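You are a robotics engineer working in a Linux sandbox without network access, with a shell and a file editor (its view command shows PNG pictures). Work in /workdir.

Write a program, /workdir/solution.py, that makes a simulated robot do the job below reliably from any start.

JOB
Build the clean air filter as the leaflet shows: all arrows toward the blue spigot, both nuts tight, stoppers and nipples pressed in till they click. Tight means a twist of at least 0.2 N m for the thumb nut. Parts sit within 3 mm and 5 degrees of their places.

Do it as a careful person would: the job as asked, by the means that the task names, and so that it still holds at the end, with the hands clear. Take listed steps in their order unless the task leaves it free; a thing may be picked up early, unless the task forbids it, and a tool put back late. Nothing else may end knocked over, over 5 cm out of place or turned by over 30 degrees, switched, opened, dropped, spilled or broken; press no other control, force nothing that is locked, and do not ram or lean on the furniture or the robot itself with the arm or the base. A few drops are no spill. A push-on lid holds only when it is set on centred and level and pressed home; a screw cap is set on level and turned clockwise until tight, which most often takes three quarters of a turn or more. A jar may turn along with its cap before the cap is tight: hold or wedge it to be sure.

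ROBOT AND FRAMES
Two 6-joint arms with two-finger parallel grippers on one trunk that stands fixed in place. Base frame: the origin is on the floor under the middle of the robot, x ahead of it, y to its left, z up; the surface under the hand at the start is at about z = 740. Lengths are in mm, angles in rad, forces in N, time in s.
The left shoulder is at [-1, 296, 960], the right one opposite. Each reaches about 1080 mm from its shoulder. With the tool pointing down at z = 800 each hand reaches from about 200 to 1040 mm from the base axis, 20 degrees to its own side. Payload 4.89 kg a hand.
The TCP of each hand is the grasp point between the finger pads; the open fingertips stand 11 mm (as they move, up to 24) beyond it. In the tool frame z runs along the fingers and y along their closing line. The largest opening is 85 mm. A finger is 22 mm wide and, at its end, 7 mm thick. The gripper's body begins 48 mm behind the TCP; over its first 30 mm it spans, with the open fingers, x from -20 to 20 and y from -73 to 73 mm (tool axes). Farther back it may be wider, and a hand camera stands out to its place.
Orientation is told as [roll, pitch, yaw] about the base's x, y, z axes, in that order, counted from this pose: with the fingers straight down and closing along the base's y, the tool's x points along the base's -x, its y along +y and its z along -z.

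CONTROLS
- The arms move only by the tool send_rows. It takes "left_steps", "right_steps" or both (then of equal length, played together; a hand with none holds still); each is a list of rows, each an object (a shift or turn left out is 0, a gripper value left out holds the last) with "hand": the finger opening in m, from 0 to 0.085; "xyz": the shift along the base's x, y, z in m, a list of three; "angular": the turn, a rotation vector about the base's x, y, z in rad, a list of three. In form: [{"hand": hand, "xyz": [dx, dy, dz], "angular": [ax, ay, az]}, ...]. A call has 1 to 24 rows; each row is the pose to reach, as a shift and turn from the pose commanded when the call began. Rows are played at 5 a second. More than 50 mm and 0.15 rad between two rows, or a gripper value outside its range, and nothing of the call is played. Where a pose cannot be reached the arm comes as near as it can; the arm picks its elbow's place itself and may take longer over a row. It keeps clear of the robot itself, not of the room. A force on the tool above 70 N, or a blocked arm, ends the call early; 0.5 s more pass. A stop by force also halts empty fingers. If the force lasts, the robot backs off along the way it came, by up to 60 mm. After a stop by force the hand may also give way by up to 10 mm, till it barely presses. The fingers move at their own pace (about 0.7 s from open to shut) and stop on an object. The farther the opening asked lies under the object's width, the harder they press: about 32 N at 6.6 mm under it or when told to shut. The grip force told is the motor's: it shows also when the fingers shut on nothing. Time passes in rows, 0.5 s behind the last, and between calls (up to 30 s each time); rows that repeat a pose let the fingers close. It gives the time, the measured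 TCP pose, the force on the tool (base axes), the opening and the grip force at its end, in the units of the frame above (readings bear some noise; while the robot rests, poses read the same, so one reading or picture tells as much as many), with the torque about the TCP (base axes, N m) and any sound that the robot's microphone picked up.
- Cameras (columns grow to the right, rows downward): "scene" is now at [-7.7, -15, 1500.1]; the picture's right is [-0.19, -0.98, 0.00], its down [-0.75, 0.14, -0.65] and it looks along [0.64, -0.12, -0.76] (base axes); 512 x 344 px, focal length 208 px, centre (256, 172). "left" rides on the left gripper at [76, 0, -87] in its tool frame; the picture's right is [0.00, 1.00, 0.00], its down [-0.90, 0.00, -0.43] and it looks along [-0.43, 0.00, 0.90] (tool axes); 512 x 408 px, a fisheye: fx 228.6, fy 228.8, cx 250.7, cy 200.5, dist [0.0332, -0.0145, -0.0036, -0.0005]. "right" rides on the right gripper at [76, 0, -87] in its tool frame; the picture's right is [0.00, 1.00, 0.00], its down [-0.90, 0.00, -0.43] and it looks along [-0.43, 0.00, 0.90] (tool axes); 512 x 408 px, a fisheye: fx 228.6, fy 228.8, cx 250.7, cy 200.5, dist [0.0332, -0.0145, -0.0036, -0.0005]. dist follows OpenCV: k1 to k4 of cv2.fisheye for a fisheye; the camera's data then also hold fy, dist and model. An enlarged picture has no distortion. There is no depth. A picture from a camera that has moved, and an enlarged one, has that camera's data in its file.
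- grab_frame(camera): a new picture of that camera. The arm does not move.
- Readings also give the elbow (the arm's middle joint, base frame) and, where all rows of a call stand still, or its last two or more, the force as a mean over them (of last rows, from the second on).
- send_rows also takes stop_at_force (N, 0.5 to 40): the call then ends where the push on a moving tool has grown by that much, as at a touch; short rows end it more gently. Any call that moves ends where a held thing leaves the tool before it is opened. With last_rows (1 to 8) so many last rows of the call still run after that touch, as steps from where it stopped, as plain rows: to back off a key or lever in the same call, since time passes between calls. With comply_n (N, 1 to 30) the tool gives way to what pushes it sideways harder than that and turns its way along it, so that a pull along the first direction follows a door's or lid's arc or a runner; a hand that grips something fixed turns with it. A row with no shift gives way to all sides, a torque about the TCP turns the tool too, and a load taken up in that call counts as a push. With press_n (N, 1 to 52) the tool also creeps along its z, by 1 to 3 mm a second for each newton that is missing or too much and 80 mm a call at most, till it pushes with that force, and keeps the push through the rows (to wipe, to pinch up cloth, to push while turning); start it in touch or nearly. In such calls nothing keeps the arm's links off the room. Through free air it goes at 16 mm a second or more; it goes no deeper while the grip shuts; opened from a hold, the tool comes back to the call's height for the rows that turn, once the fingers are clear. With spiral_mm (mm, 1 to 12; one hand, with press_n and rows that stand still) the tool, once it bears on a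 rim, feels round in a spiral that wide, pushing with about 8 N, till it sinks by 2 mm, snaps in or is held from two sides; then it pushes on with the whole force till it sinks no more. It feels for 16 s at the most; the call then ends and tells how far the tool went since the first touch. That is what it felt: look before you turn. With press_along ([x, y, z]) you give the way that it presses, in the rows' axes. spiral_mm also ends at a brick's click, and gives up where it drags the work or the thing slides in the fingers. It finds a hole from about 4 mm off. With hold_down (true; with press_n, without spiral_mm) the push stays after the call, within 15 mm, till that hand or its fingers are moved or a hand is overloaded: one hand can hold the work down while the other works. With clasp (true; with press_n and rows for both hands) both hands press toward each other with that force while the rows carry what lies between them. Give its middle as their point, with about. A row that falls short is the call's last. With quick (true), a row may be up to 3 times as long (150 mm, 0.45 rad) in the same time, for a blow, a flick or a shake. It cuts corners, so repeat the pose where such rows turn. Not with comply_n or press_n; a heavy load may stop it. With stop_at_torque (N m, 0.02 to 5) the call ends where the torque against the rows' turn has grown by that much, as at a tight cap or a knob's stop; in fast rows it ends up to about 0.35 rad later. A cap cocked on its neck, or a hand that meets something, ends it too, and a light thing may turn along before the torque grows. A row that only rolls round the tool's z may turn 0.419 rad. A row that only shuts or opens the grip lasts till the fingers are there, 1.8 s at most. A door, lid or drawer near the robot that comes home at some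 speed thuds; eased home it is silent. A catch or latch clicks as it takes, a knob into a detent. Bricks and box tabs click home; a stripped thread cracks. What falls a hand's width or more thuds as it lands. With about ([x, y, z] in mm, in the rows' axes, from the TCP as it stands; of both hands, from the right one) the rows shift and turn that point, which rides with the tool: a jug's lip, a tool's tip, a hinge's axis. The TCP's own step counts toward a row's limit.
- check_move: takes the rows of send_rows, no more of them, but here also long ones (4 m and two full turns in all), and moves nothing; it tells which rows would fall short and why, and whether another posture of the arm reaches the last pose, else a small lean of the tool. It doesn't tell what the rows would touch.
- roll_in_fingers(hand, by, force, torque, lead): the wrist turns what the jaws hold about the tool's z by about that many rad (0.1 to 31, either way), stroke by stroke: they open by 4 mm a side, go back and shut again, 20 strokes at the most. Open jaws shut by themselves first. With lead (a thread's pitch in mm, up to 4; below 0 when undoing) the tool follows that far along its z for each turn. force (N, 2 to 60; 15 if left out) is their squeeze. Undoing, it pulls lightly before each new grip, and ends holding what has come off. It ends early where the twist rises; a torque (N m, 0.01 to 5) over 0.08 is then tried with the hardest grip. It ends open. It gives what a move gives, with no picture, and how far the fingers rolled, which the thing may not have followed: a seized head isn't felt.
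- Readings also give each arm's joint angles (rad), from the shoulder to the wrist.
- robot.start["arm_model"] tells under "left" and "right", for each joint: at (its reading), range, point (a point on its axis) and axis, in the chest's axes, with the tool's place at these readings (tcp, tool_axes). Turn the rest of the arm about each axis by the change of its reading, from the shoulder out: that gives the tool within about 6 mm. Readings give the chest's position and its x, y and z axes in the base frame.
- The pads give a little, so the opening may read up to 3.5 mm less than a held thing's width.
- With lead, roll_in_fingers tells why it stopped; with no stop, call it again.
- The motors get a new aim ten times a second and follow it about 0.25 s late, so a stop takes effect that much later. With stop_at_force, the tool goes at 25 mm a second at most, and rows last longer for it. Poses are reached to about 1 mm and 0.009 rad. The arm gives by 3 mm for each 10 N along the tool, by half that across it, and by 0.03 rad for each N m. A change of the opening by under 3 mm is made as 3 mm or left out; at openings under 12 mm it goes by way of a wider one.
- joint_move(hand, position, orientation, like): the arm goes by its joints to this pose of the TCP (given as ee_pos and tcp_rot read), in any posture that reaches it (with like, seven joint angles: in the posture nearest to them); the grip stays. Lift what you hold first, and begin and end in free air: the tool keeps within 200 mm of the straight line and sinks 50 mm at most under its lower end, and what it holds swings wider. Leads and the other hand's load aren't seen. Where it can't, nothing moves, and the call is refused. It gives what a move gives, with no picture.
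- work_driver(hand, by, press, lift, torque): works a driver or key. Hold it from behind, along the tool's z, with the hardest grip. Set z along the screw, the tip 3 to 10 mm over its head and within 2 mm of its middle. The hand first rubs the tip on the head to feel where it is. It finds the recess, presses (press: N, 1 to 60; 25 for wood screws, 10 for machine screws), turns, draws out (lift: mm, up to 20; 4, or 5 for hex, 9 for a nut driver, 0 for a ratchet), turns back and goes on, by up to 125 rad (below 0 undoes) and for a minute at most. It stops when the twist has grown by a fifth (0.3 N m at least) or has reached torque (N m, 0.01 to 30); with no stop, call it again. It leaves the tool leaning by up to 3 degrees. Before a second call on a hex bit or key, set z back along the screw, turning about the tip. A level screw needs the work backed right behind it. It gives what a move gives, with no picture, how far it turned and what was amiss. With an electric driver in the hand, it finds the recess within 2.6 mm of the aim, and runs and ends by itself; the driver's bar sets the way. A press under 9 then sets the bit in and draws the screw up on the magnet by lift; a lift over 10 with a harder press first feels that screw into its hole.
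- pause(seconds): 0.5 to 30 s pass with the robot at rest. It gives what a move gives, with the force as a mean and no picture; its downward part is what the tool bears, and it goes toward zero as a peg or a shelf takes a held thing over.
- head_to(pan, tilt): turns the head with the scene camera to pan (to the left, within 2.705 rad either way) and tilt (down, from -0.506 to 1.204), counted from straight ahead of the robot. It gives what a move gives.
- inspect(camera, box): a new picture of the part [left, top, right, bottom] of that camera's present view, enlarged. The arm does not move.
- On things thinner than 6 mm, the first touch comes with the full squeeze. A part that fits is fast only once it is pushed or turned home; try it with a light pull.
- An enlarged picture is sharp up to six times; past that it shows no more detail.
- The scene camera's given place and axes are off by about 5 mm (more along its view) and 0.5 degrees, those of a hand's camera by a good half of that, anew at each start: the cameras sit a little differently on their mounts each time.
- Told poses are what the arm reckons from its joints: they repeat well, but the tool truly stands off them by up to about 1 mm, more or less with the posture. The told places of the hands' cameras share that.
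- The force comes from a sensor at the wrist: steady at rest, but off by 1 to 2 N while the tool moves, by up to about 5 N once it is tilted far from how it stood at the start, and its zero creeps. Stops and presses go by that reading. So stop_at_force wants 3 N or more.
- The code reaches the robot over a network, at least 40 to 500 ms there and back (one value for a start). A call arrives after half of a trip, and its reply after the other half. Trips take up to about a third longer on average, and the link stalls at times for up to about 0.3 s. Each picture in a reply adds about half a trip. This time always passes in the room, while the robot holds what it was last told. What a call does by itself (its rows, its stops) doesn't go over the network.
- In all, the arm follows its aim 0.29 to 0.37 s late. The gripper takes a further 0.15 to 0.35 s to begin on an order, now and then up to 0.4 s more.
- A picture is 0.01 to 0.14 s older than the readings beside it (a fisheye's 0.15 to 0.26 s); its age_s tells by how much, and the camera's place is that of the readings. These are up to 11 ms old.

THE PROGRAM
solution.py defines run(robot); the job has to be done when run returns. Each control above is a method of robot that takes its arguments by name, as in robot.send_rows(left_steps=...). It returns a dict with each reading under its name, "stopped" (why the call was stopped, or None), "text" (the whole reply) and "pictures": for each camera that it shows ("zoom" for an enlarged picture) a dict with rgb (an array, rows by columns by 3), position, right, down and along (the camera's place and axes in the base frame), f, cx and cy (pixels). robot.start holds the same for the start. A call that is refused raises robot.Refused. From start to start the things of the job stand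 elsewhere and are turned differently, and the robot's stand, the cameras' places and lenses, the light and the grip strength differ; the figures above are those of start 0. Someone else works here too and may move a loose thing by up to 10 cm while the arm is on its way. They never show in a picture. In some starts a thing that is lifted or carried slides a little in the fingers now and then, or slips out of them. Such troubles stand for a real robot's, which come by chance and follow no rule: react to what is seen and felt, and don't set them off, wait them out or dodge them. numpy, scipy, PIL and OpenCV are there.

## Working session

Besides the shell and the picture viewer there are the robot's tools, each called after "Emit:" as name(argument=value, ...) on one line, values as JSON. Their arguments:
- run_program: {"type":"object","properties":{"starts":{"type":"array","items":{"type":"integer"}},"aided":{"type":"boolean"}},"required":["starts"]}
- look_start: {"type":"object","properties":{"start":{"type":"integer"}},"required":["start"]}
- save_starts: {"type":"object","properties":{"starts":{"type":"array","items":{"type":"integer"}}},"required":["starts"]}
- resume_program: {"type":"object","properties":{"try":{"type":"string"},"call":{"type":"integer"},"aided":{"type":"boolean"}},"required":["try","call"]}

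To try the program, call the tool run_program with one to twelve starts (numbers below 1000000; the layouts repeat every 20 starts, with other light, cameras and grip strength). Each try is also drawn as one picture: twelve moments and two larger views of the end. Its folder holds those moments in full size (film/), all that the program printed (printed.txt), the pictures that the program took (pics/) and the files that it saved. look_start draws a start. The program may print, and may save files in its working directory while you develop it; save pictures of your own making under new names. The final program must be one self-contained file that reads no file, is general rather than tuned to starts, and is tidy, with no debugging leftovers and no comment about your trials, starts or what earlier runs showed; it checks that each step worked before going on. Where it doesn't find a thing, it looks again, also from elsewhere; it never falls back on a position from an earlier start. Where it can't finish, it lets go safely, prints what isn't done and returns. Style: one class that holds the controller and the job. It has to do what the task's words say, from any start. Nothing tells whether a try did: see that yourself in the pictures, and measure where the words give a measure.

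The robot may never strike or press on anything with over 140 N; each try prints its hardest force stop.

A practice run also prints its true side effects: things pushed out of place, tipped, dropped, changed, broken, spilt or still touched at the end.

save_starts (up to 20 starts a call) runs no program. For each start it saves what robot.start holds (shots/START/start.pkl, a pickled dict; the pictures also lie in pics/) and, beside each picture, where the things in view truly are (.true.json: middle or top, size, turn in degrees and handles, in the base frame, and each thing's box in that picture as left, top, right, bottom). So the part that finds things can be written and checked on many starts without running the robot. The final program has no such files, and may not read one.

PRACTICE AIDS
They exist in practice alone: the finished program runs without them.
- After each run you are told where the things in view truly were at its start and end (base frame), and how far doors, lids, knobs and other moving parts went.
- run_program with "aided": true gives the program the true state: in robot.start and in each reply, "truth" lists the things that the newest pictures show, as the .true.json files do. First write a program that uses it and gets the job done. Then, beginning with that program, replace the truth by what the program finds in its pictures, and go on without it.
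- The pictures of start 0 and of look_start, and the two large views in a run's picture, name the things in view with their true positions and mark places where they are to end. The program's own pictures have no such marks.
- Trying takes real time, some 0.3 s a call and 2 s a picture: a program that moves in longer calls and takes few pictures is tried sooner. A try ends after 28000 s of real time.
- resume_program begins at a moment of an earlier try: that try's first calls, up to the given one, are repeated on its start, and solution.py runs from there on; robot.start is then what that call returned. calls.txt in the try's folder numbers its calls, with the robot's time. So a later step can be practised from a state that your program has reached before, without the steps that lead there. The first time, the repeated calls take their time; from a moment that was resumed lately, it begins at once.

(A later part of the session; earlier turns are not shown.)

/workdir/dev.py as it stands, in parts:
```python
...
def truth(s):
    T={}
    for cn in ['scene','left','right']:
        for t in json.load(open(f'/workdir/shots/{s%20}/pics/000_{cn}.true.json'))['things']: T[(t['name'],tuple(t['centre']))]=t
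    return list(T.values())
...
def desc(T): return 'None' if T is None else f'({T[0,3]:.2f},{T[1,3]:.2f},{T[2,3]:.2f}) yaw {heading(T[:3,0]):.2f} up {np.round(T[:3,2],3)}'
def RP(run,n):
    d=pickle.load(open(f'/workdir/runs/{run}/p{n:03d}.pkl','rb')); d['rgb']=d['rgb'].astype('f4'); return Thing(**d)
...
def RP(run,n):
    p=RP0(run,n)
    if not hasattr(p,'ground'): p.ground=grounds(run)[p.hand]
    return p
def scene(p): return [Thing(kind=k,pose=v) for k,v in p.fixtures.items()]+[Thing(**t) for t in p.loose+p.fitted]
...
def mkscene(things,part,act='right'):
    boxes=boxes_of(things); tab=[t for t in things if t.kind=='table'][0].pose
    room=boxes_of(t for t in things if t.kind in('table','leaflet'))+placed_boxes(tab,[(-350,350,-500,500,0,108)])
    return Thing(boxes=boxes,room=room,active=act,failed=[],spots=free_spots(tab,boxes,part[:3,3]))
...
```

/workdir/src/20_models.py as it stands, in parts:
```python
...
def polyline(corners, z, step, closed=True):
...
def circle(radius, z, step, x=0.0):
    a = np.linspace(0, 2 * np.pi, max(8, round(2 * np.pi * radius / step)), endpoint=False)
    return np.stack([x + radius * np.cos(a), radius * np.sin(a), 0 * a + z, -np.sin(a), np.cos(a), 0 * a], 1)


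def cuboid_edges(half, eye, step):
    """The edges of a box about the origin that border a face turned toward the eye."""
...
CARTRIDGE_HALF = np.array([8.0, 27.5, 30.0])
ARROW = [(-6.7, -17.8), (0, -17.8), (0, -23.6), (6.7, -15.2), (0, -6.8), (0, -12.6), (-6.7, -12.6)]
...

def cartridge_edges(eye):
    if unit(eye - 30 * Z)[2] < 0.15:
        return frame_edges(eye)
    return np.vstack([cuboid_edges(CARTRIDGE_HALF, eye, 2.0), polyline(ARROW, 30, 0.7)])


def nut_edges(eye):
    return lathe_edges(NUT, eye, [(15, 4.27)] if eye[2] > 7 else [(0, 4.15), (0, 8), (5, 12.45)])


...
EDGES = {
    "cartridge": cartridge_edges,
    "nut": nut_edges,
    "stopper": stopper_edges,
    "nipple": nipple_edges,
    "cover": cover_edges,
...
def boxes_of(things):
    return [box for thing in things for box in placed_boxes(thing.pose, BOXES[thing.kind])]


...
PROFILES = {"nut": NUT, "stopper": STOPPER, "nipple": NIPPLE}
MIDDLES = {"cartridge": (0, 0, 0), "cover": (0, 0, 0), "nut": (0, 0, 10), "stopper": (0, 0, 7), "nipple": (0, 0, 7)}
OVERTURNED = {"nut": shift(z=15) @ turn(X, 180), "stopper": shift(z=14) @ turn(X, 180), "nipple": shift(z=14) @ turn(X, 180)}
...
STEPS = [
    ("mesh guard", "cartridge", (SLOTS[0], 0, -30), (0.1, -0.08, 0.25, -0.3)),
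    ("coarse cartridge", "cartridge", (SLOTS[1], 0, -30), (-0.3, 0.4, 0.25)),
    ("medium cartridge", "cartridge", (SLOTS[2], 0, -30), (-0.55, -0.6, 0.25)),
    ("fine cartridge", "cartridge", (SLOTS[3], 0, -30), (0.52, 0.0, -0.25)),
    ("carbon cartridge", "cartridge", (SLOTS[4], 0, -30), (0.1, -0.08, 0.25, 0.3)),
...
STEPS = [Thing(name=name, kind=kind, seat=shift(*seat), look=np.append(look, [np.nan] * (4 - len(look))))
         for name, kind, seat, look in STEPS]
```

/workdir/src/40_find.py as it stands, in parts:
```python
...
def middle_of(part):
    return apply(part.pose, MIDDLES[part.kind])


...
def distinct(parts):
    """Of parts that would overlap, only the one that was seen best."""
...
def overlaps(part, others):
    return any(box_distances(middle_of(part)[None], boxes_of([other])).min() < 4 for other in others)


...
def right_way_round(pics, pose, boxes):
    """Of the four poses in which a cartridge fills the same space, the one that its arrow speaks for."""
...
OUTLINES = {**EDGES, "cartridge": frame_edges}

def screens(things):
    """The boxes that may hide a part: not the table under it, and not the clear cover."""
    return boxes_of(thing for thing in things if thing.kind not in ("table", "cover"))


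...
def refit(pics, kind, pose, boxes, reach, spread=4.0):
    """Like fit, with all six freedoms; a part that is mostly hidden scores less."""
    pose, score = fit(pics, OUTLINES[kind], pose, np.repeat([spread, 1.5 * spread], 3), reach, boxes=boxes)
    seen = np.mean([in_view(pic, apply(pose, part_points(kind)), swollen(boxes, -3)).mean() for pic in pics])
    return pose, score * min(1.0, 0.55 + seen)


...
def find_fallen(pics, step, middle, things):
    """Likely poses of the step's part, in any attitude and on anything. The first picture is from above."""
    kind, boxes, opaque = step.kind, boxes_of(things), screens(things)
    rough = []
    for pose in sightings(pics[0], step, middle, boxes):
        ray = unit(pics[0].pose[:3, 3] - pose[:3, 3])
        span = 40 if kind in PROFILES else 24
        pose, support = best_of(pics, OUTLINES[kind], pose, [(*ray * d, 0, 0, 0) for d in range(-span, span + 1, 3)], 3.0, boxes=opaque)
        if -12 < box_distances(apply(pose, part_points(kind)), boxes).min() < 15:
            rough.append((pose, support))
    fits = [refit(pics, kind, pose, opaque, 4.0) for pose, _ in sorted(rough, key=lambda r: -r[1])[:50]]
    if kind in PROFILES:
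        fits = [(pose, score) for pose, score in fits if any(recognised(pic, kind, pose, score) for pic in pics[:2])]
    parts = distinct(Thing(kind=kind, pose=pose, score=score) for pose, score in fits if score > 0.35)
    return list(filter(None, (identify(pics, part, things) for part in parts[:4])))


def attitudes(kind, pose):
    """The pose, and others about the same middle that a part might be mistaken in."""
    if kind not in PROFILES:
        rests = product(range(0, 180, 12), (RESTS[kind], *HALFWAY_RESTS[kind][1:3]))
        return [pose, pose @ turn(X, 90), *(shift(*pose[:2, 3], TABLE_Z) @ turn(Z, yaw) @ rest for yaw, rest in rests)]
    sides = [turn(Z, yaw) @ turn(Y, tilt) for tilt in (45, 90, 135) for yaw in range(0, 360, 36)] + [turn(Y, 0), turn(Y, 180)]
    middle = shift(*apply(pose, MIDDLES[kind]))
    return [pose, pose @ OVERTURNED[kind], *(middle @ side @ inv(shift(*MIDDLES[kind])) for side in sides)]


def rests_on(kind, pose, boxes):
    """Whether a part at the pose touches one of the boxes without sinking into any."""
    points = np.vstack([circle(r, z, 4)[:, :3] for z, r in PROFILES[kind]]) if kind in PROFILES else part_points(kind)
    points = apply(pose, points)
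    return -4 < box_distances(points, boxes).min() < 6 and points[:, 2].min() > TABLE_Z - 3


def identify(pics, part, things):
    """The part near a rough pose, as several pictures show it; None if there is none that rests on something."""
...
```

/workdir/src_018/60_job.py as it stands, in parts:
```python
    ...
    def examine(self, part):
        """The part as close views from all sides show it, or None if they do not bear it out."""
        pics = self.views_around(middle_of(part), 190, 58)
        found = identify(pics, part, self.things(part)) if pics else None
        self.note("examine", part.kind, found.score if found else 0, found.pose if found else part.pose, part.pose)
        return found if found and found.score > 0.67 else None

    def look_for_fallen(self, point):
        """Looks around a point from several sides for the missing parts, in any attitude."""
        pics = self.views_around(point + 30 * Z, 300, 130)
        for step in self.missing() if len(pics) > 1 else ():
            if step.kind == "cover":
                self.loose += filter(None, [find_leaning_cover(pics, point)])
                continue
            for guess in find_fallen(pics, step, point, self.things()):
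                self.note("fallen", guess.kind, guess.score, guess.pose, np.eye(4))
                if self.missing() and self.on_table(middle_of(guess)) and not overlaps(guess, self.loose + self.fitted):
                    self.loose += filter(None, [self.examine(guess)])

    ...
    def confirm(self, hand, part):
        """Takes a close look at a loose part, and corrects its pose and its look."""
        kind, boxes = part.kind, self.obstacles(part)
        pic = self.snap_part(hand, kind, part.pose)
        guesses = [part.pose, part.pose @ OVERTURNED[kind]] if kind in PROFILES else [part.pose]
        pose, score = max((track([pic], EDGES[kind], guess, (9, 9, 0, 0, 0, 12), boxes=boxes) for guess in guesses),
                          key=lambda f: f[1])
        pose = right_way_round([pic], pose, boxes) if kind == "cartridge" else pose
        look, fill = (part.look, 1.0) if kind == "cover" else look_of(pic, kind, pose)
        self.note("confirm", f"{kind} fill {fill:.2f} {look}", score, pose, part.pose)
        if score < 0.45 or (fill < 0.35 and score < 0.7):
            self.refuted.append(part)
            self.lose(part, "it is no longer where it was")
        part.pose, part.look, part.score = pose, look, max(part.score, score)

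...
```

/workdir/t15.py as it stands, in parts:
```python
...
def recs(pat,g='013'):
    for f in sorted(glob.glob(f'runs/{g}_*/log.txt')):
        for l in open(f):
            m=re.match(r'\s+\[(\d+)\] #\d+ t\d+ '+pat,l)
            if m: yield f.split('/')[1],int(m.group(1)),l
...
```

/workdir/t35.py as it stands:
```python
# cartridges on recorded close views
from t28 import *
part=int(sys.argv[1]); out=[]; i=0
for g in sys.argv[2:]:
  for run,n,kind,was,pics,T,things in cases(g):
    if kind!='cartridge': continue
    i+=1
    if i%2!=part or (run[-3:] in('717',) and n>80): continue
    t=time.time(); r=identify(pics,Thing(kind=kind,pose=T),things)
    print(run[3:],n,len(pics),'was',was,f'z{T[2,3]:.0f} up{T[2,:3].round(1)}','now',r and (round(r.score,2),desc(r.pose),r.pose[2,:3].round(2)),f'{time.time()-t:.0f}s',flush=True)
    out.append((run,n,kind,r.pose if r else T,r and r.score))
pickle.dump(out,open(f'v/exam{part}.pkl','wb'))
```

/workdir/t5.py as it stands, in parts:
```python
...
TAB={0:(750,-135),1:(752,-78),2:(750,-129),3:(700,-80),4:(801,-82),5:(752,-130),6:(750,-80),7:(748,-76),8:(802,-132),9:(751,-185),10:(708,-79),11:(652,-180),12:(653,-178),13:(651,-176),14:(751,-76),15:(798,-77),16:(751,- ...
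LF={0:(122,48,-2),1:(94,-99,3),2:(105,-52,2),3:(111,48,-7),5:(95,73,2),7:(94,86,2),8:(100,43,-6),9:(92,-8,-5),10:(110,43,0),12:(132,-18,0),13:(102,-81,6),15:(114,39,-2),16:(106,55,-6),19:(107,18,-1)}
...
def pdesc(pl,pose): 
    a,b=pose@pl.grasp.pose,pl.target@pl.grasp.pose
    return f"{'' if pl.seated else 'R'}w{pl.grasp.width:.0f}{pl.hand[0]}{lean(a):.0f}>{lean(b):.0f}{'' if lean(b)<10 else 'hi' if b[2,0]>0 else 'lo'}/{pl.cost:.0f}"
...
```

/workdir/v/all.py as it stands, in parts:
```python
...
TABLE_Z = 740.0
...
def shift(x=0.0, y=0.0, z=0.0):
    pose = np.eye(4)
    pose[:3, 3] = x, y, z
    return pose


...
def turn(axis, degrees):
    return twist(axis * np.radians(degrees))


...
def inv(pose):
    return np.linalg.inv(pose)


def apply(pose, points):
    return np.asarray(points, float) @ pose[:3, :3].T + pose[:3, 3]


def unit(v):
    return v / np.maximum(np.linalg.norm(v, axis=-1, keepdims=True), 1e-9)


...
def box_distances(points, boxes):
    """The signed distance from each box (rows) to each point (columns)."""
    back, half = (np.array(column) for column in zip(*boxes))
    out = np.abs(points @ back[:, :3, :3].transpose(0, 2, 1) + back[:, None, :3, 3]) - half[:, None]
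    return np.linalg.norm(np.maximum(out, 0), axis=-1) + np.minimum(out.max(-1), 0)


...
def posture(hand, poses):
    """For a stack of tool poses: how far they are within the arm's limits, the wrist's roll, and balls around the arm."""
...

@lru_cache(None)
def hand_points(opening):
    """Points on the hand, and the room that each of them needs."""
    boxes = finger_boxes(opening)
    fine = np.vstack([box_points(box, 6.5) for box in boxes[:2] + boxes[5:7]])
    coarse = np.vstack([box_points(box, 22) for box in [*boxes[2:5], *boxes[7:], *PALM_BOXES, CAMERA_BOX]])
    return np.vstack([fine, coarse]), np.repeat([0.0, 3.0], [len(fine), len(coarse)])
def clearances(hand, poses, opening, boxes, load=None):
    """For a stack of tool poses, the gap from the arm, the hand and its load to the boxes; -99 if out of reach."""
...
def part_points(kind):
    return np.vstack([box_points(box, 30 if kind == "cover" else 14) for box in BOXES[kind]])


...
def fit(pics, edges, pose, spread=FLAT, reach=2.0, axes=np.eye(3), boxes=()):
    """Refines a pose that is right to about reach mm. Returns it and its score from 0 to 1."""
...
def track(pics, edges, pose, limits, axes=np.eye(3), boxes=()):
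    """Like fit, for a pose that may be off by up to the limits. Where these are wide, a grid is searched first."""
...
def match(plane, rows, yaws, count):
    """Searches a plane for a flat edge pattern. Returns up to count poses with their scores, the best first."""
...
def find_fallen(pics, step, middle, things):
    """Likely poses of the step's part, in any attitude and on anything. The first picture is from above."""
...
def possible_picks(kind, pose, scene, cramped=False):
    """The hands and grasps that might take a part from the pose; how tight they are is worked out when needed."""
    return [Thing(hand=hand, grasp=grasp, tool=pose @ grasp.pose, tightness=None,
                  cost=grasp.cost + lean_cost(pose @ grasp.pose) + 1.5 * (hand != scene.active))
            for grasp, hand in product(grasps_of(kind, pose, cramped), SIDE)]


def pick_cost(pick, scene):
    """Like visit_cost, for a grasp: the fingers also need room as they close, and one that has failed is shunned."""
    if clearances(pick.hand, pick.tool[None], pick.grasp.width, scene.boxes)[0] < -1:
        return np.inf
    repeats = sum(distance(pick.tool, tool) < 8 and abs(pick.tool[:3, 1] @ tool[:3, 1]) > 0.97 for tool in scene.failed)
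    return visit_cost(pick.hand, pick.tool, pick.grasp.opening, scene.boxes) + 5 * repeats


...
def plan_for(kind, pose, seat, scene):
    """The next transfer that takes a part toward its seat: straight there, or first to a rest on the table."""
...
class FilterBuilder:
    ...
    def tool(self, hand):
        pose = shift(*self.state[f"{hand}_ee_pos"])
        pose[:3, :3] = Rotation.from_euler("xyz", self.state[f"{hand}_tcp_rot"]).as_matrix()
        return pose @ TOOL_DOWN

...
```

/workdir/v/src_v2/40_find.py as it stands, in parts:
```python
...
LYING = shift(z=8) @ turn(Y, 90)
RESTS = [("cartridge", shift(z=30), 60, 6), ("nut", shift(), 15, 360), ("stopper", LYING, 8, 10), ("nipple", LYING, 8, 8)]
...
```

```bash
cd /workdir && python3 - <<'E'
p='src/20_models.py'; s=open(p).read()
a=s.index('def cartridge_edges'); c=s.index('def nut_edges')
s=s[:a]+'''def cartridge_edges(eye):
    body = cuboid_edges(CARTRIDGE_HALF, eye, 2.0)
    return np.vstack([body, polyline(ARROW, 30, 0.7)]) if unit(eye - 30 * Z)[2] > 0.15 else body


'''+s[c:]
open(p,'w').write(s)
p='src/40_find.py'; s=open(p).read()
s=s.replace('''    """Like fit, with all six freedoms; a part that is mostly hidden scores less."""
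    pose, score = fit(pics, OUTLINES[kind], pose, np.repeat([spread, 1.5 * spread], 3), reach, boxes=boxes)
''','''    """Like fit, with all six freedoms but above the table; a part that is mostly hidden scores less."""
    pose, score = fit(pics, OUTLINES[kind], pose, np.repeat([spread, 1.5 * spread], 3), reach, boxes=boxes)
    if (sunk := TABLE_Z - apply(pose, surface(kind))[:, 2].min()) > 2.5:
        pose, score = fit(pics, OUTLINES[kind], shift(z=sunk) @ pose, (spread, spread, 0.3, 2, 2, spread), reach, boxes=boxes)
''')
s=s.replace('''    points = np.vstack([circle(r, z, 4)[:, :3] for z, r in PROFILES[kind]]) if kind in PROFILES else part_points(kind)
    points = apply(pose, points)
    return -4 < box_distances(points, boxes).min() < 6 and points[:, 2].min() > TABLE_Z - 3
''','''    return -4 < box_distances(apply(pose, surface(kind)), boxes).min() < 6
''')
s=s.replace('''def screens(things):''','''@lru_cache(None)
def surface(kind):
    return np.vstack([circle(r, z, 4)[:, :3] for z, r in PROFILES[kind]]) if kind in PROFILES else part_points(kind)


def screens(things):''')
open(p,'w').write(s)
p='src/60_job.py'; s=open(p).read()
old=s[s.index('        guesses = [part.pose, part.pose @ OVERTURNED[kind]]'):s.index('        pose = right_way_round([pic], pose, boxes)')]
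s=s.replace(old,'''        edges = EDGES[kind] if part.pose[2, 2] > 0.9 else OUTLINES[kind]
        guesses = [part.pose, part.pose @ OVERTURNED[kind]] if kind in PROFILES else [part.pose]
        fits = [track([pic], edges, guess, (9, 9, 0, 0, 0, 12), boxes=boxes) for guess in guesses]
        pose, score = fits[-1] if fits[-1][1] > fits[0][1] + 0.1 else fits[0]
''')
open(p,'w').write(s)
E
cat > t38.py <<'E'
# margins of the overturned guess in confirm
from t15 import *
import sys
part=int(sys.argv[1]); i=0; small=[]
for g in sys.argv[2:]:
  for run,n,l in recs('confirm (stopper|nipple|nut)',g):
    i+=1
    if i%2!=part or (run=='018_start711' and n>190): continue
    kind=l.split()[4]; p=RP(run,n); things=scene(p); c=[t for t in things if t.kind==kind and np.linalg.norm(middle_of(t)-p.point)<1]
    if not c: continue
    boxes=boxes_of(t for t in things if t is not c[0])
    f=[track([p],EDGES[kind],g,(9,9,0,0,0,12),boxes=boxes)[1] for g in (c[0].pose,c[0].pose@OVERTURNED[kind])]
    if f[1]>f[0]-0.1: print(run,n,kind,np.round(f,2),f'prior score {c[0].score:.2f} upz {c[0].pose[2,2]:.1f}',flush=True)
    else: small.append((kind,f[0]-f[1]))
for k in PROFILES: print(k,np.percentile([v for kk,v in small if kk==k],[0,10,50]).round(2),len([1 for kk,v in small if kk==k]))
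E
(OMP_NUM_THREADS=1 python3 t38.py 0 014 016 018 > v/o0.txt 2>&1 & OMP_NUM_THREADS=1 python3 t38.py 1 014 016 018 > v/o1.txt 2>&1; wait); cat v/o0.txt v/o1.txt | sort | cut -c1-190
```

```text
014_start300 77 stopper [0.75 0.69] prior score 0.93 upz 0.0
014_start301 103 stopper [0.75 0.66] prior score 0.76 upz 0.0
014_start301 93 stopper [0.72 0.66] prior score 0.85 upz 0.0
014_start301 97 stopper [0.69 0.62] prior score 0.67 upz 0.0
014_start306 73 stopper [0.77 0.67] prior score 0.87 upz 0.0
014_start306 81 stopper [0.74 0.66] prior score 0.82 upz 0.0
014_start307 70 stopper [0.7  0.66] prior score 0.79 upz 0.0
014_start307 74 stopper [0.72 0.67] prior score 0.93 upz 0.0
014_start307 78 stopper [0.72 0.66] prior score 0.85 upz 0.0
014_start307 85 stopper [0.69 0.66] prior score 0.71 upz 0.0
014_start309 151 stopper [0.73 0.71] prior score 0.93 upz 0.0
014_start309 157 stopper [0.74 0.69] prior score 0.88 upz 0.0
014_start310 103 nut [0.54 0.65] prior score 0.80 upz 1.0
014_start310 108 nut [0.55 0.67] prior score 0.78 upz 1.0
014_start310 112 nut [0.53 0.67] prior score 0.79 upz 1.0
014_start310 117 nut [0.53 0.67] prior score 0.77 upz 1.0
014_start310 122 nut [0.51 0.67] prior score 0.80 upz 1.0
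014_start310 127 nut [0.53 0.66] prior score 0.80 upz 1.0
014_start310 69 nut [0.52 0.65] prior score 0.76 upz 1.0
014_start310 74 nut [0.53 0.66] prior score 0.79 upz 1.0
014_start310 79 nut [0.54 0.67] prior score 0.78 upz 1.0
014_start310 84 nut [0.52 0.66] prior score 0.78 upz 1.0
014_start310 88 nut [0.52 0.66] prior score 0.80 upz 1.0
014_start310 93 nut [0.51 0.65] prior score 0.79 upz 1.0
014_start310 98 nut [0.53 0.68] prior score 0.80 upz 1.0
014_start311 86 stopper [0.75 0.66] prior score 0.78 upz 0.0
014_start313 100 stopper [0.76 0.71] prior score 0.83 upz 0.0
014_start313 104 stopper [0.72 0.68] prior score 0.89 upz 0.0
014_start313 108 stopper [0.76 0.69] prior score 0.68 upz 0.0
014_start313 71 nut [0.42 0.36] prior score 0.74 upz 1.0
014_start313 90 nut [0.53 0.68] prior score 0.74 upz 1.0
014_start317 68 stopper [0.71 0.69] prior score 0.87 upz -0.0
014_start317 72 stopper [0.73 0.69] prior score 0.85 upz 0.0
014_start318 71 stopper [0.84 0.79] prior score 0.72 upz -0.0
014_start318 73 stopper [0.59 0.83] prior score 0.84 upz 0.0
014_start318 74 stopper [0.71 0.68] prior score 0.84 upz -0.0
014_start318 78 stopper [0.73 0.68] prior score 0.88 upz 0.0
014_start318 82 stopper [0.72 0.67] prior score 0.82 upz 0.0
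014_start318 87 stopper [0.73 0.68] prior score 0.90 upz -0.0
014_start319 155 stopper [0.71 0.71] prior score 0.87 upz 0.0
014_start319 156 stopper [0.57 0.78] prior score 0.87 upz -0.0
014_start319 157 stopper [0.7  0.69] prior score 0.87 upz 0.0
014_start319 167 stopper [0.69 0.66] prior score 0.82 upz 0.0
016_start500 108 nut [0.29 0.27] prior score 0.73 upz 1.0
016_start500 121 nut [0.3  0.28] prior score 0.62 upz 1.0
016_start500 133 nut [0.35 0.27] prior score 0.74 upz 1.0
016_start500 157 nut [0.31 0.33] prior score 0.55 upz 1.0
016_start500 170 nut [0.28 0.32] prior score 0.62 upz 1.0
016_start500 183 nut [0.32 0.3 ] prior score 0.71 upz 1.0
016_start500 195 nut [0.3 0.3] prior score 0.62 upz 1.0
016_start500 208 nut [0.3  0.25] prior score 0.61 upz 1.0
016_start500 223 nut [0.3  0.26] prior score 0.56 upz 1.0
016_start500 236 nut [0.28 0.26] prior score 0.61 upz 1.0
016_start500 82 nut [0.3  0.27] prior score 0.61 upz 1.0
016_start500 95 nut [0.3  0.28] prior score 0.61 upz 1.0
016_start501 70 stopper [0.78 0.7 ] prior score 0.84 upz 0.0
016_start501 74 stopper [0.74 0.68] prior score 0.84 upz 0.0
016_start503 69 stopper [0.67 0.64] prior score 0.85 upz 0.0
016_start503 75 stopper [0.74 0.65] prior score 0.86 upz 0.0
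016_start503 76 stopper [0.75 0.65] prior score 0.86 upz 0.0
016_start503 80 stopper [0.78 0.68] prior score 0.91 upz 0.0
016_start504 80 stopper [0.73 0.67] prior score 0.80 upz 0.0
016_start505 101 stopper [0.76 0.68] prior score 0.87 upz 0.0
016_start505 78 stopper [0.73 0.66] prior score 0.85 upz 0.0
016_start505 84 stopper [0.71 0.67] prior score 0.85 upz 0.0
016_start505 91 stopper [0.76 0.67] prior score 0.90 upz 0.0
016_start505 95 stopper [0.76 0.67] prior score 0.75 upz 0.0
016_start506 125 stopper [0.76 0.67] prior score 0.86 upz 0.0
016_start506 137 stopper [0.7  0.66] prior score 0.92 upz 0.0
016_start506 141 stopper [0.74 0.66] prior score 0.91 upz 0.0
016_start507 77 stopper [0.76 0.68] prior score 0.92 upz 0.0
016_start507 81 stopper [0.77 0.68] prior score 0.90 upz 0.0
016_start508 100 stopper [0.75 0.67] prior score 0.81 upz 0.0
016_start508 82 nut [0.59 0.54] prior score 0.76 upz 0.0
016_start509 69 stopper [0.77 0.72] prior score 0.90 upz 0.0
016_start509 75 stopper [0.78 0.72] prior score 0.90 upz 0.0
016_start509 79 stopper [0.73 0.69] prior score 0.74 upz 0.0
016_start510 80 stopper [0.74 0.67] prior score 0.83 upz 0.0
016_start510 86 stopper [0.76 0.71] prior score 0.83 upz 0.0
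016_start510 87 stopper [0.73 0.68] prior score 0.83 upz 0.0
016_start511 72 stopper [0.75 0.66] prior score 0.82 upz 0.0
016_start511 76 stopper [0.73 0.68] prior score 0.85 upz 0.0
018_start700 78 stopper [0.76 0.7 ] prior score 0.84 upz 0.0
018_start700 86 stopper [0.74 0.69] prior score 0.92 upz 0.0
018_start702 114 stopper [0.76 0.67] prior score 0.81 upz 0.0
018_start707 88 stopper [0.78 0.72] prior score 0.82 upz 0.0
018_start707 92 stopper [0.79 0.72] prior score 0.84 upz -0.0
018_start707 96 stopper [0.75 0.75] prior score 0.90 upz 0.0
018_start709 102 stopper [0.74 0.66] prior score 0.91 upz 0.0
018_start709 110 stopper [0.16 0.21] prior score 0.58 upz 0.0
018_start711 123 stopper [0.75 0.68] prior score 0.76 upz -0.0
018_start711 131 stopper [0.26 0.22] prior score 0.57 upz 0.0
018_start711 154 stopper [0.76 0.69] prior score 0.79 upz -0.0
018_start711 158 stopper [0.77 0.7 ] prior score 0.85 upz 0.0
018_start711 185 nipple [0.74 0.81] prior score 0.75 upz -0.0
018_start711 186 nipple [0.47 0.86] prior score 0.81 upz 0.0
018_start711 187 nipple [0.73 0.8 ] prior score 0.86 upz -0.0
018_start711 188 nipple [0.47 0.86] prior score 0.86 upz 0.0
018_start712 102 stopper [0.76 0.66] prior score 0.80 upz -0.0
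018_start712 106 stopper [0.78 0.7 ] prior score 0.85 upz 0.0
018_start712 110 stopper [0.76 0.68] prior score 0.91 upz 0.0
018_start713 144 stopper [0.76 0.68] prior score 0.86 upz 0.0
018_start713 150 stopper [0.82 0.73] prior score 0.88 upz 0.0
018_start714 153 stopper [0.74 0.7 ] prior score 0.71 upz 0.0
018_start714 157 stopper [0.72 0.71] prior score 0.86 upz 0.0
018_start715 100 nut [0.66 0.6 ] prior score 0.76 upz -1.0
018_start715 125 stopper [0.73 0.68] prior score 0.90 upz 0.0
018_start719 104 stopper [0.3  0.38] prior score 0.57 upz 0.0
018_start719 90 stopper [0.76 0.68] prior score 0.80 upz 0.0
018_start719 96 stopper [0.78 0.72] prior score 0.86 upz 0.0
nipple [0.13 0.16 0.21] 43
nipple [0.14 0.16 0.21] 44
nut [0.11 0.24 0.4 ] 49
nut [0.11 0.32 0.41] 48
stopper [0.1  0.1  0.18] 36
stopper [0.1  0.12 0.18] 32
```

```bash
cd /workdir && (OMP_NUM_THREADS=1 python3 t35.py 0 015 016 017 018 > v/o0.txt 2>&1 & OMP_NUM_THREADS=1 python3 t35.py 1 015 016 017 018 > v/o1.txt 2>&1; wait); sort -k1,1 -k2,2n v/o0.txt v/o1.txt | sed 's/np.float64//;s/array//;s/_start//;s/ z[0-9]* up\[[^]]*\]//;s/yaw [-0-9.]* //;s/, (\[.*//' | tr -d "'()" | cut -c1-100
```

```text
404 36 3 was 0.81 now 0.73, 619.32,-454.32,747.56 up [ 0.71 -0.7   0.  ]
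405 65 4 was 0.98 now 0.93, 649.36,146.19,747.97 up [0.98 0.22 0.  ]
408 50 4 was 0.92 now 0.87, 731.44,-102.53,815.74 up [-0.27 -0.96  0.  ]
412 43 4 was 0.83 now 0.79, 600.39,-51.87,837.82 up [-0.  0.  1.]
418 54 4 was 0.91 now 0.81, 863.05,-133.95,747.61 up [ 0.99 -0.15  0.  ]
418 79 3 was 0.79 now 0.8, 822.35,-365.45,746.32 up [-0.67  0.74  0.  ]
502 77 4 was 0.87 now 0.81, 581.12,-288.74,748.08 up [ 0.77 -0.63 -0.  ]
506 37 4 was 0.0 now 0.82, 434.12,243.76,748.28 up [-1. -0.  0.]
506 69 4 was 0.84 now 0.82, 434.07,243.78,748.21 up [-1. -0.  0.]
612 35 4 was 0.91 now 0.86, 577.02,198.88,770.24 up [-0.  0.  1.]
616 51 4 was 0.8 now 0.78, 606.29,-227.60,747.81 up [-0.66 -0.75  0.  ]
616 55 4 was 0.81 now 0.78, 606.12,-227.57,748.08 up [-0.66 -0.75  0.  ]
616 60 3 was 0.83 now 0.8, 543.88,-395.62,768.95 up [0. 0. 1.]
702 52 4 was 0.93 now 0.82, 592.01,-388.67,747.32 up [-0.2  -0.98 -0.  ]
702 56 4 was 0.93 now 0.84, 592.03,-388.45,747.36 up [-0.2  -0.98 -0.  ]
702 62 4 was 0.88 now 0.86, 615.93,-435.81,767.00 up [-1.  0.  0.]
702 68 4 was 0.88 now 0.86, 619.56,-438.32,769.22 up [-0.  0.  1.]
704 37 4 was 0.78 now 0.8, 676.57,-173.99,767.00 up [-0.17 -0.99  0.  ]
704 41 4 was 0.0 now 0.8, 676.48,-173.85,767.07 up [-0.17 -0.99 -0.  ]
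704 47 4 was 0.0 now 0.74, 849.63,243.14,748.54 up [-1.    0.01  0.  ]
704 60 4 was 0.7 now 0.73, 849.74,242.69,748.58 up [-1.    0.01  0.  ]
704 64 4 was 0.68 now 0.74, 849.76,242.84,748.60 up [-1.    0.01  0.  ]
704 70 4 was 0.87 now 0.78, 849.19,245.60,768.07 up [ 1.   -0.01 -0.  ]
704 76 4 was 0.0 now 0.74, 850.25,242.01,748.62 up [-1.    0.01 -0.  ]
704 82 4 was 0.87 now 0.78, 853.26,245.98,768.16 up [-1. -0.  0.]
704 89 4 was 0.7 now 0.72, 850.57,242.55,749.05 up [ 1.   -0.01 -0.  ]
704 95 4 was 0.88 now 0.8, 850.68,236.83,768.04 up [-1.    0.01  0.  ]
704 101 4 was 0.64 now 0.72, 849.66,241.82,748.61 up [ 1.  0. -0.]
704 114 4 was 0.72 now 0.73, 849.90,241.56,748.34 up [ 1. -0. -0.]
704 118 4 was 0.69 now 0.73, 849.86,241.55,748.41 up [ 1. -0. -0.]
704 124 4 was 0.87 now 0.77, 850.75,243.84,768.22 up [-1. -0.  0.]
704 130 4 was 0.66 now 0.7, 849.38,243.24,749.03 up [ 1. -0. -0.]
709 44 4 was 0.86 now 0.81, 555.09,-414.89,747.71 up [-0.79  0.61  0.  ]
709 51 4 was 0.86 now 0.81, 555.01,-414.96,747.78 up [-0.79  0.61  0.  ]
709 57 4 was 0.86 now 0.83, 800.76,185.20,770.07 up [-0.  0.  1.]
711 64 4 was 0.93 now 0.92, 469.58,-36.64,755.58 up [0.63 0.73 0.27]
711 68 4 was 0.94 now 0.92, 469.54,-36.50,755.53 up [0.63 0.73 0.27]
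711 74 4 was 0.95 now 0.91, 700.54,127.47,769.93 up [ 0. -0.  1.]
713 34 4 was 0.0 now 0.75, 570.69,-458.83,747.65 up [-0.79  0.61  0.  ]
713 66 4 was 0.0 now 0.72, 570.78,-458.85,747.78 up [-0.79  0.61  0.  ]
713 70 4 was 0.74 now 0.72, 570.71,-458.98,747.62 up [-0.79  0.61  0.  ]
713 74 4 was 0.74 now 0.74, 570.75,-458.82,747.52 up [-0.79  0.61 -0.  ]
713 80 4 was 0.79 now 0.78, 557.72,-453.46,769.13 up [-0. -0.  1.]
714 65 4 was 0.78 now 0.76, 630.08,-132.01,779.44 up [-0.96  0.01  0.27]
714 69 4 was 0.75 now 0.71, 630.01,-131.98,779.93 up [-0.96  0.01  0.27]
714 75 4 was 0.86 now 0.82, 804.02,284.53,769.59 up [ 0. -0.  1.]
715 56 4 was 0.86 now 0.8, 599.20,35.47,772.09 up [-0.97  0.19  0.15]
715 60 4 was 0.87 now 0.8, 598.78,35.42,771.76 up [-0.97  0.2   0.15]
715 66 4 was 0.92 now 0.9, 790.94,238.50,769.80 up [0. 0. 1.]
717 56 4 was 0.93 now 0.9, 654.71,-33.16,752.41 up [ 0.13 -0.99 -0.02]
717 60 4 was 0.93 now 0.9, 654.84,-33.23,752.46 up [ 0.13 -0.99 -0.01]
717 66 4 was 0.87 now 0.83, 793.60,226.95,767.44 up [-1.  0.  0.]
717 72 4 was 0.97 now 0.92, 794.63,223.53,748.20 up [ 1. -0. -0.]
717 78 4 was 0.86 now 0.82, 792.68,218.49,767.76 up [-1.    0.01 -0.  ]
```

```bash
cd /workdir && sed -i 's/fits\[-1\]\[1\] > fits\[0\]\[1\] + 0.1 else/fits[-1][1] > fits[0][1] + 0.09 else/; s/return found if found and found.score > 0.67 else None/return found if found and (found.score > 0.67 or part.kind == "cartridge") else None/' src/60_job.py && cat > t39.py <<'E'
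# find_fallen on recorded searches
from dev import *
import sys,ast
part=int(sys.argv[1]); kinds=sys.argv[2].split(','); i=0
for g in sys.argv[3:]:
  for f in sorted(glob.glob(f'runs/{g}_*/log.txt')):
    run=f.split('/')[1]; L=open(f).read().split('\n'); seen=0
    for j,l in enumerate(L):
        m=re.match(r'LOOKFALLEN \[(\d+)\] \[(.*?)\] (\[.*\])',l)
        if not m: continue
        n=int(m.group(1)); pt=np.array([float(x) for x in m.group(2).split()])
        for name in ast.literal_eval(m.group(3)):
            st=[s for s in STEPS if s.name==name][0]
            if st.kind not in kinds: continue
            seen+=1
            if seen>4: continue
            i+=1
            if i%2!=part: continue
            pics=[]
            for k in range(n,n+4):
                try: p=RP(run,k)
                except Exception: break
                if p.radius!=130 or np.linalg.norm(p.point[:2]-pt[:2])>1: break
                pics.append(p)
            if len(pics)<2: continue
            was=[]
            for l2 in L[j+1:]:
                if l2.startswith(('LOOKF','SURVEY')): break
                mm=re.search(r' (fallen|examine) (\w+) ([\d.]+) .*\(([-\d]+).\d,([-\d]+).\d,(\d+).\d\)',l2)
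                if mm and mm.group(2)==st.kind: was.append(f'{mm.group(1)[0]}{mm.group(3)}@{mm.group(4)},{mm.group(5)},{mm.group(6)}')
            t=time.time(); r=find_fallen(pics,st,pt,scene(pics[0]))
            print(run[:3]+run[-4:],n,name[:6],'was',*was,'NOW',*[f'{x.score:.2f}@{x.pose[0,3]:.0f},{x.pose[1,3]:.0f},{x.pose[2,3]:.0f}' for x in r],f'{time.time()-t:.0f}s',flush=True)
E
(OMP_NUM_THREADS=1 python3 t39.py 0 cartridge 014 015 016 017 018 > v/o0.txt 2>&1 & OMP_NUM_THREADS=1 python3 t39.py 1 cartridge 014 015 016 017 018 > v/o1.txt 2>&1; wait); sort -k1,1 -k2,2n v/o0.txt v/o1.txt | cut -c1-150
```

```text
Still running in the background as job /tmp/bash_jobs.1000/0a7441c609a8 (pid 8862).
```

```bash
cat /tmp/bash_jobs.1000/0a7441c609a8/stdout; cd /workdir; cat > t40.py <<'E'
from dev import *
import sys
p=RP('018_start715',148); things=scene(p); part=[t for t in things if t.kind=='nipple' and t.pose[0,3]>800][0]
others=[t for t in things if t is not part]; sc=mkscene(others,part.pose,'right'); H=p.fixtures['housing']
print(desc(H),desc(p.fixtures['leaflet']),desc(p.fixtures['table']),'in housing frame',(inv(H)@part.pose)[:3,3],(inv(H)@part.pose)[:3,2])
from collections import Counter
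c=Counter()
for pick in possible_picks('nipple',part.pose,sc,True):
    if pick.grasp.width<30 or pick.grasp.width>37: continue
    lee=posture(pick.hand,pick.tool[None])[0][0]
    g=[clearances(pick.hand,pick.tool[None],pick.grasp.opening,boxes_of([t]))[0] for t in others]
    k=np.argmin(g)
    if lee>0 and pick.grasp.opening>pick.grasp.width+8: print(pick.hand,'z',pick.tool[:3,2].round(2),'x',pick.tool[:3,0].round(2),f'lee {lee:.2f} gap {g[k]:.1f} {others[k].kind}',pick_cost(pick,sc))
E
python3 t40.py | head -50
```

```text
014t309 33 coarse was f0.58@761,-31,762 e0.00@761,-31,762 NOW 0.86@762,-32,747 0.86@762,-32,747 0.86@762,-32,747 41s
014t309 65 coarse was f0.90@761,-31,747 e0.77@761,-31,747 f0.69@681,-65,800 NOW 0.89@762,-31,747 0.89@762,-31,747 44s
014t309 87 coarse was f0.92@777,-79,747 e0.74@777,-79,747 f0.55@777,-77,758 NOW 0.87@777,-80,748 0.87@777,-80,748 46s
014t319 41 fine c was f0.58@591,238,750 e0.57@588,235,748 NOW 0.89@585,235,748 0.78@700,54,778 0.89@585,235,748 40s
014t319 74 fine c was f0.99@696,57,781 f0.66@584,231,748 e0.56@581,234,748 f0.63@511,-0,751 f0.65@509,2,741 NOW 0.89@585,235,748 42s
014t319 82 fine c was f1.00@697,53,797 f1.00@700,16,798 f0.61@701,-23,800 NOW 0.73@699,56,777 0.69@696,16,776 41s
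014t319 86 fine c was f0.64@585,233,770 e0.00@585,233,770 NOW 0.74@585,235,748 0.74@585,235,748 29s
015t404 30 mesh g was f0.79@618,-454,746 e0.81@619,-454,747 f0.62@436,-270,730 NOW 0.84@699,-407,770 0.82@619,-454,747 0.82@619,-454,747 49s
015t405 58 flow s was f0.97@649,146,747 e0.98@649,146,747 f0.78@709,-9,799 f0.97@649,146,747 NOW 0.97@649,146,748 0.83@709,-46,778 41s
015t408 43 fine c was f0.91@730,-101,816 e0.92@731,-102,815 NOW 0.91@730,-102,816 38s
015t412 36 coarse was f0.83@600,-52,836 e0.83@600,-51,837 f0.67@602,-81,782 NOW 0.81@600,-53,837 46s
015t418 47 carbon was f0.85@862,-133,747 e0.91@863,-134,747 NOW 0.74@862,-133,747 37s
015t418 74 safety was f0.76@822,-368,741 e0.79@822,-365,746 NOW 0.87@822,-365,748 0.87@822,-365,748 24s
016t502 37 medium was NOW 0.92@581,-288,747 0.92@581,-288,747 29s
016t502 66 medium was NOW 0.90@581,-289,749 0.90@581,-289,749 0.90@581,-289,749 32s
016t502 70 medium was f0.94@581,-288,748 e0.87@581,-289,747 NOW 0.93@582,-288,748 0.93@582,-288,748 28s
016t506 30 mesh g was f0.67@436,239,760 e0.00@436,239,760 NOW 0.80@434,244,748 0.80@434,244,748 0.80@434,244,748 41s
016t506 62 mesh g was f0.87@434,243,748 e0.84@433,244,748 f0.74@434,244,746 NOW 0.83@434,244,748 0.83@434,244,748 37s
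017t616 44 carbon was f0.90@605,-226,747 e0.80@606,-227,748 f0.66@695,-182,767 NOW 0.79@606,-227,747 0.94@700,-22,778 0.99@700,-22,778 38s
018t702 45 carbon was f0.93@591,-388,747 e0.93@592,-388,747 f0.66@697,-261,820 NOW 0.83@592,-389,748 45s
018t704 30 mesh g was f0.81@676,-173,766 e0.78@676,-176,764 NOW 0.79@677,-173,767 48s
018t704 53 mesh g was f0.68@848,245,748 e0.70@850,243,746 NOW 0.79@850,243,748 0.79@850,243,748 0.79@850,243,748 37s
018t704 107 mesh g was f0.78@849,244,748 e0.72@849,242,745 f0.68@848,243,747 NOW 0.80@850,241,748 0.80@850,241,748 0.80@850,241,748 47s
018t709 37 medium was f0.94@554,-415,747 e0.86@555,-415,747 NOW 0.90@555,-415,748 34s
018t711 57 flow s was f0.62@599,-122,777 f0.95@470,-36,754 e0.93@469,-36,755 NOW 0.96@470,-36,755 35s
018t713 28 mesh g was f0.89@669,-471,768 f0.64@570,-455,756 e0.00@570,-455,756 NOW 0.82@571,-459,748 0.90@669,-472,770 0.82@571,-459,748 0.82@571,-459
018t713 59 mesh g was f0.74@569,-458,745 e0.00@569,-458,745 f0.74@569,-458,745 e0.74@570,-459,747 NOW 0.80@570,-458,748 0.80@570,-459,748 58s
018t714 29 mesh g was NOW 0.61@702,19,770 0.79@630,-132,779 0.61@695,-65,770 48s
018t714 58 mesh g was f0.83@630,-132,779 e0.78@630,-132,779 NOW 34s
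018t715 49 absolu was f0.88@600,36,771 e0.86@599,35,772 f0.88@758,14,789 f0.87@751,-22,777 NOW 0.85@601,36,772 0.97@751,15,777 43s
018t717 49 absolu was f0.91@654,-32,752 e0.93@654,-33,752 f0.91@654,-32,752 NOW 0.93@655,-33,752 0.93@655,-33,752 42s
(750.18,-80.13,808.05) yaw -90.45 up [0. 0. 1.] (911.21,-35.63,744.00) yaw -1.15 up [ 0.48 -0.01  0.88] (798.27,-79.68,740.00) yaw -0.31 up [0. 0. 1.] in housing frame [105.99  58.04 -60.05] [-1.    0.03  0.  ]
right z [ 0.  0. -1.] x [-1.    0.03 -0.  ] lee 0.90 gap -4.7 cover inf
right z [ 0.  0. -1.] x [ 1.   -0.03  0.  ] lee 0.00 gap -4.7 cover inf
right z [-0.26  0.01 -0.97] x [-0.97  0.03  0.26] lee 0.65 gap 0.6 housing inf
left z [ 0.26 -0.01 -0.97] x [-0.97  0.03 -0.26] lee 0.09 gap -4.8 housing inf
right z [ 0.26 -0.01 -0.97] x [-0.97  0.03 -0.26] lee 0.85 gap -4.8 housing inf
left z [ 0.26 -0.01 -0.97] x [ 0.97 -0.03  0.26] lee 0.09 gap -4.8 housing inf
right z [ 0.26 -0.01 -0.97] x [ 0.97 -0.03  0.26] lee 0.01 gap -4.8 housing inf
right z [-0.5   0.02 -0.87] x [-0.87  0.03  0.5 ] lee 0.00 gap 3.9 housing inf
left z [ 0.5  -0.02 -0.87] x [-0.87  0.03 -0.5 ] lee 0.49 gap -10.0 cartridge inf
right z [ 0.5  -0.02 -0.87] x [-0.87  0.03 -0.5 ] lee 0.80 gap -10.0 cartridge inf
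left z [ 0.5  -0.02 -0.87] x [ 0.87 -0.03  0.5 ] lee 0.33 gap -10.0 cartridge inf
right z [ 0.5  -0.02 -0.87] x [ 0.87 -0.03  0.5 ] lee 0.01 gap -10.0 cartridge inf
left z [ 0.5  -0.02 -0.87] x [-0.87  0.03 -0.5 ] lee 0.55 gap -9.8 cartridge inf
right z [ 0.5  -0.02 -0.87] x [-0.87  0.03 -0.5 ] lee 0.79 gap -9.8 cartridge inf
left z [ 0.5  -0.02 -0.87] x [ 0.87 -0.03  0.5 ] lee 0.34 gap -9.8 cartridge inf
right z [ 0.5  -0.02 -0.87] x [ 0.87 -0.03  0.5 ] lee 0.01 gap -9.8 cartridge inf
left z [ 0.5  -0.02 -0.87] x [-0.87  0.03 -0.5 ] lee 0.56 gap -9.7 cartridge inf
right z [ 0.5  -0.02 -0.87] x [-0.87  0.03 -0.5 ] lee 0.79 gap -9.7 cartridge inf
left z [ 0.5  -0.02 -0.87] x [ 0.87 -0.03  0.5 ] lee 0.34 gap -9.7 cartridge inf
right z [ 0.5  -0.02 -0.87] x [ 0.87 -0.03  0.5 ] lee 0.01 gap -9.7 cartridge inf
left z [ 0.64 -0.02 -0.77] x [-0.77  0.03 -0.64] lee 0.54 gap -10.2 cartridge inf
right z [ 0.64 -0.02 -0.77] x [-0.77  0.03 -0.64] lee 0.76 gap -10.2 cartridge inf
left z [ 0.64 -0.02 -0.77] x [ 0.77 -0.03  0.64] lee 0.30 gap -10.2 cartridge inf
left z [ 0.64 -0.02 -0.77] x [-0.77  0.03 -0.64] lee 0.54 gap -10.0 cartridge inf
right z [ 0.64 -0.02 -0.77] x [-0.77  0.03 -0.64] lee 0.76 gap -10.0 cartridge inf
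left z [ 0.64 -0.02 -0.77] x [ 0.77 -0.03  0.64] lee 0.31 gap -10.0 cartridge inf
right z [ 0.64 -0.02 -0.77] x [ 0.77 -0.03  0.64] lee 0.00 gap -10.0 cartridge inf
left z [ 0.64 -0.02 -0.77] x [-0.77  0.03 -0.64] lee 0.54 gap -9.9 cartridge inf
right z [ 0.64 -0.02 -0.77] x [-0.77  0.03 -0.64] lee 0.76 gap -9.9 cartridge inf
left z [ 0.64 -0.02 -0.77] x [ 0.77 -0.03  0.64] lee 0.31 gap -9.9 cartridge inf
right z [ 0.64 -0.02 -0.77] x [ 0.77 -0.03  0.64] lee 0.00 gap -9.9 cartridge inf
left z [ 0.77 -0.03 -0.64] x [-0.64  0.02 -0.77] lee 0.46 gap -10.0 cartridge inf
right z [ 0.77 -0.03 -0.64] x [-0.64  0.02 -0.77] lee 0.72 gap -10.0 cartridge inf
left z [ 0.77 -0.03 -0.64] x [ 0.64 -0.02  0.77] lee 0.25 gap -10.0 cartridge inf
left z [ 0.77 -0.03 -0.64] x [-0.64  0.02 -0.77] lee 0.46 gap -9.8 cartridge inf
right z [ 0.77 -0.03 -0.64] x [-0.64  0.02 -0.77] lee 0.72 gap -9.8 cartridge inf
left z [ 0.77 -0.03 -0.64] x [ 0.64 -0.02  0.77] lee 0.26 gap -9.8 cartridge inf
left z [ 0.77 -0.03 -0.64] x [-0.64  0.02 -0.77] lee 0.45 gap -9.7 cartridge inf
right z [ 0.77 -0.03 -0.64] x [-0.64  0.02 -0.77] lee 0.72 gap -9.7 cartridge inf
left z [ 0.77 -0.03 -0.64] x [ 0.64 -0.02  0.77] lee 0.26 gap -9.7 cartridge inf
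right z [ 0.  0. -1.] x [-1.    0.03 -0.  ] lee 0.90 gap -6.4 cover inf
right z [ 0.  0. -1.] x [ 1.   -0.03  0.  ] lee 0.01 gap -6.4 cover inf
right z [-0.26  0.01 -0.97] x [-0.97  0.03  0.26] lee 0.67 gap -0.8 housing inf
left z [ 0.26 -0.01 -0.97] x [-0.97  0.03 -0.26] lee 0.15 gap -4.8 cartridge inf
right z [ 0.26 -0.01 -0.97] x [-0.97  0.03 -0.26] lee 0.85 gap -4.8 cartridge inf
left z [ 0.26 -0.01 -0.97] x [ 0.97 -0.03  0.26] lee 0.15 gap -4.8 cartridge inf
right z [ 0.26 -0.01 -0.97] x [ 0.97 -0.03  0.26] lee 0.01 gap -4.8 cartridge inf
right z [-0.5   0.02 -0.87] x [-0.87  0.03  0.5 ] lee 0.09 gap 2.3 housing inf
left z [ 0.5  -0.02 -0.87] x [-0.87  0.03 -0.5 ] lee 0.52 gap -9.9 cartridge infException ignored on flushing sys.stdout:
BrokenPipeError: [Errno 32] Broken pipe
```

```bash
cd /workdir && python3 - <<'E'
p='src/40_find.py'; s=open(p).read()
old=s[s.index('    parts = distinct(Thing(kind=kind, pose=pose, score=score) for pose, score in fits if score > 0.35)'):s.index('def attitudes')]
s=s.replace(old,'''    known = [thing for thing in things if thing.kind in RESTS]
    parts = [Thing(kind=kind, pose=pose, score=score) for pose, score in fits if score > 0.35]
    parts = [identify(pics, part, things) for part in distinct(part for part in parts if not overlaps(part, known))[:4]]
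    return [part for part in parts if part and not overlaps(part, known)]


''')
open(p,'w').write(s)
p='src/60_job.py'; s=open(p).read()
s=s.replace("not overlaps(guess, self.loose + self.fitted)","not overlaps(guess, self.loose)")
open(p,'w').write(s)
E
cat > t41.py <<'E'
# planner on parts that have fallen next to the housing
from t5 import *
def layout(s):
    tab=shift(*TAB[s],740); lf=LF.get(s,(125,0,0))
    things=[Thing(kind='table',pose=tab),Thing(kind='leaflet',pose=tab@shift(lf[0],lf[1],4)@turn(Z,lf[2])@turn(Y,29)),Thing(kind='block',pose=tab@shift(-157,0,16)@turn(Z,90))]
    if s==12: things[-1].pose=shift(494,-201,756)@turn(Z,-86.3)
    for t in truth(s):
        T=shift(*t['centre'])@turn(Z,t['yaw'])
        if t['name']=='filter housing': H=shift(z=25)@T; things.append(Thing(kind='housing',pose=H))
        if t['name']=='housing cover': C=shift(z=-7)@T
    return things,H,C
def case(i):
    rng=np.random.default_rng(i); s=int(rng.integers(20)); things,H,C=layout(s)
    k=[3,9,12,14][i%4]; st=STEPS[k]; things+=[Thing(kind=x.kind,pose=H@x.seat) for x in STEPS[:k]]
    if k<8: things.append(Thing(kind='cover',pose=C))
    boxes=boxes_of(things[1:])
    for _ in range(999):
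        rest=LYING@turn(Z,0) if st.kind!='nut' else [np.eye(4),OVERTURNED['nut']][rng.integers(2)]
        if st.kind=='cartridge' and rng.integers(2): rest=rest@turn(Z,180)
        uv=(rng.uniform(-200,200),rng.choice([-1,1])*rng.uniform(45,100))
        pose=shift(*apply(H,(*uv,0))[:2],740)@turn(Z,rng.uniform(0,360))@rest
        gap=box_distances(apply(pose,surface(st.kind)),boxes).min()
        if 0<gap<25: return s,st,pose,things,H,gap
if __name__=='__main__':
  for i in range(int(sys.argv[1]),int(sys.argv[2])):
    if len(sys.argv)>3 and str(i) not in sys.argv[3].split(','): continue
    s,st,pose,things,H,gap=case(i); t=time.time()
    pl=plan_for(st.kind,pose,H@st.seat,mkscene(things,pose,'left')); q=inv(H)@pose; m=apply(q,MIDDLES[st.kind])
    print(i,s,st.kind,'far' if pose[0,3]>H[0,3] else 'near',f'Hx {H[0,3]:.0f} v {abs(m[1]):.0f} gap {gap:.0f} ang {np.degrees(np.arcsin(min(1,abs(q[1,2])))):.0f}',pdesc(pl,pose) if pl else 'NONE',f'{time.time()-t:.0f}s',flush=True)
E
(OMP_NUM_THREADS=1 timeout 550 python3 t41.py 0 80 > v/o0.txt 2>&1 & OMP_NUM_THREADS=1 timeout 550 python3 t41.py 80 160 > v/o1.txt 2>&1; wait); cat v/o0.txt v/o1.txt | wc -l; cat v/o0.txt v/o1.txt | grep NONE | sort -k3,4
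```

```text
160
```

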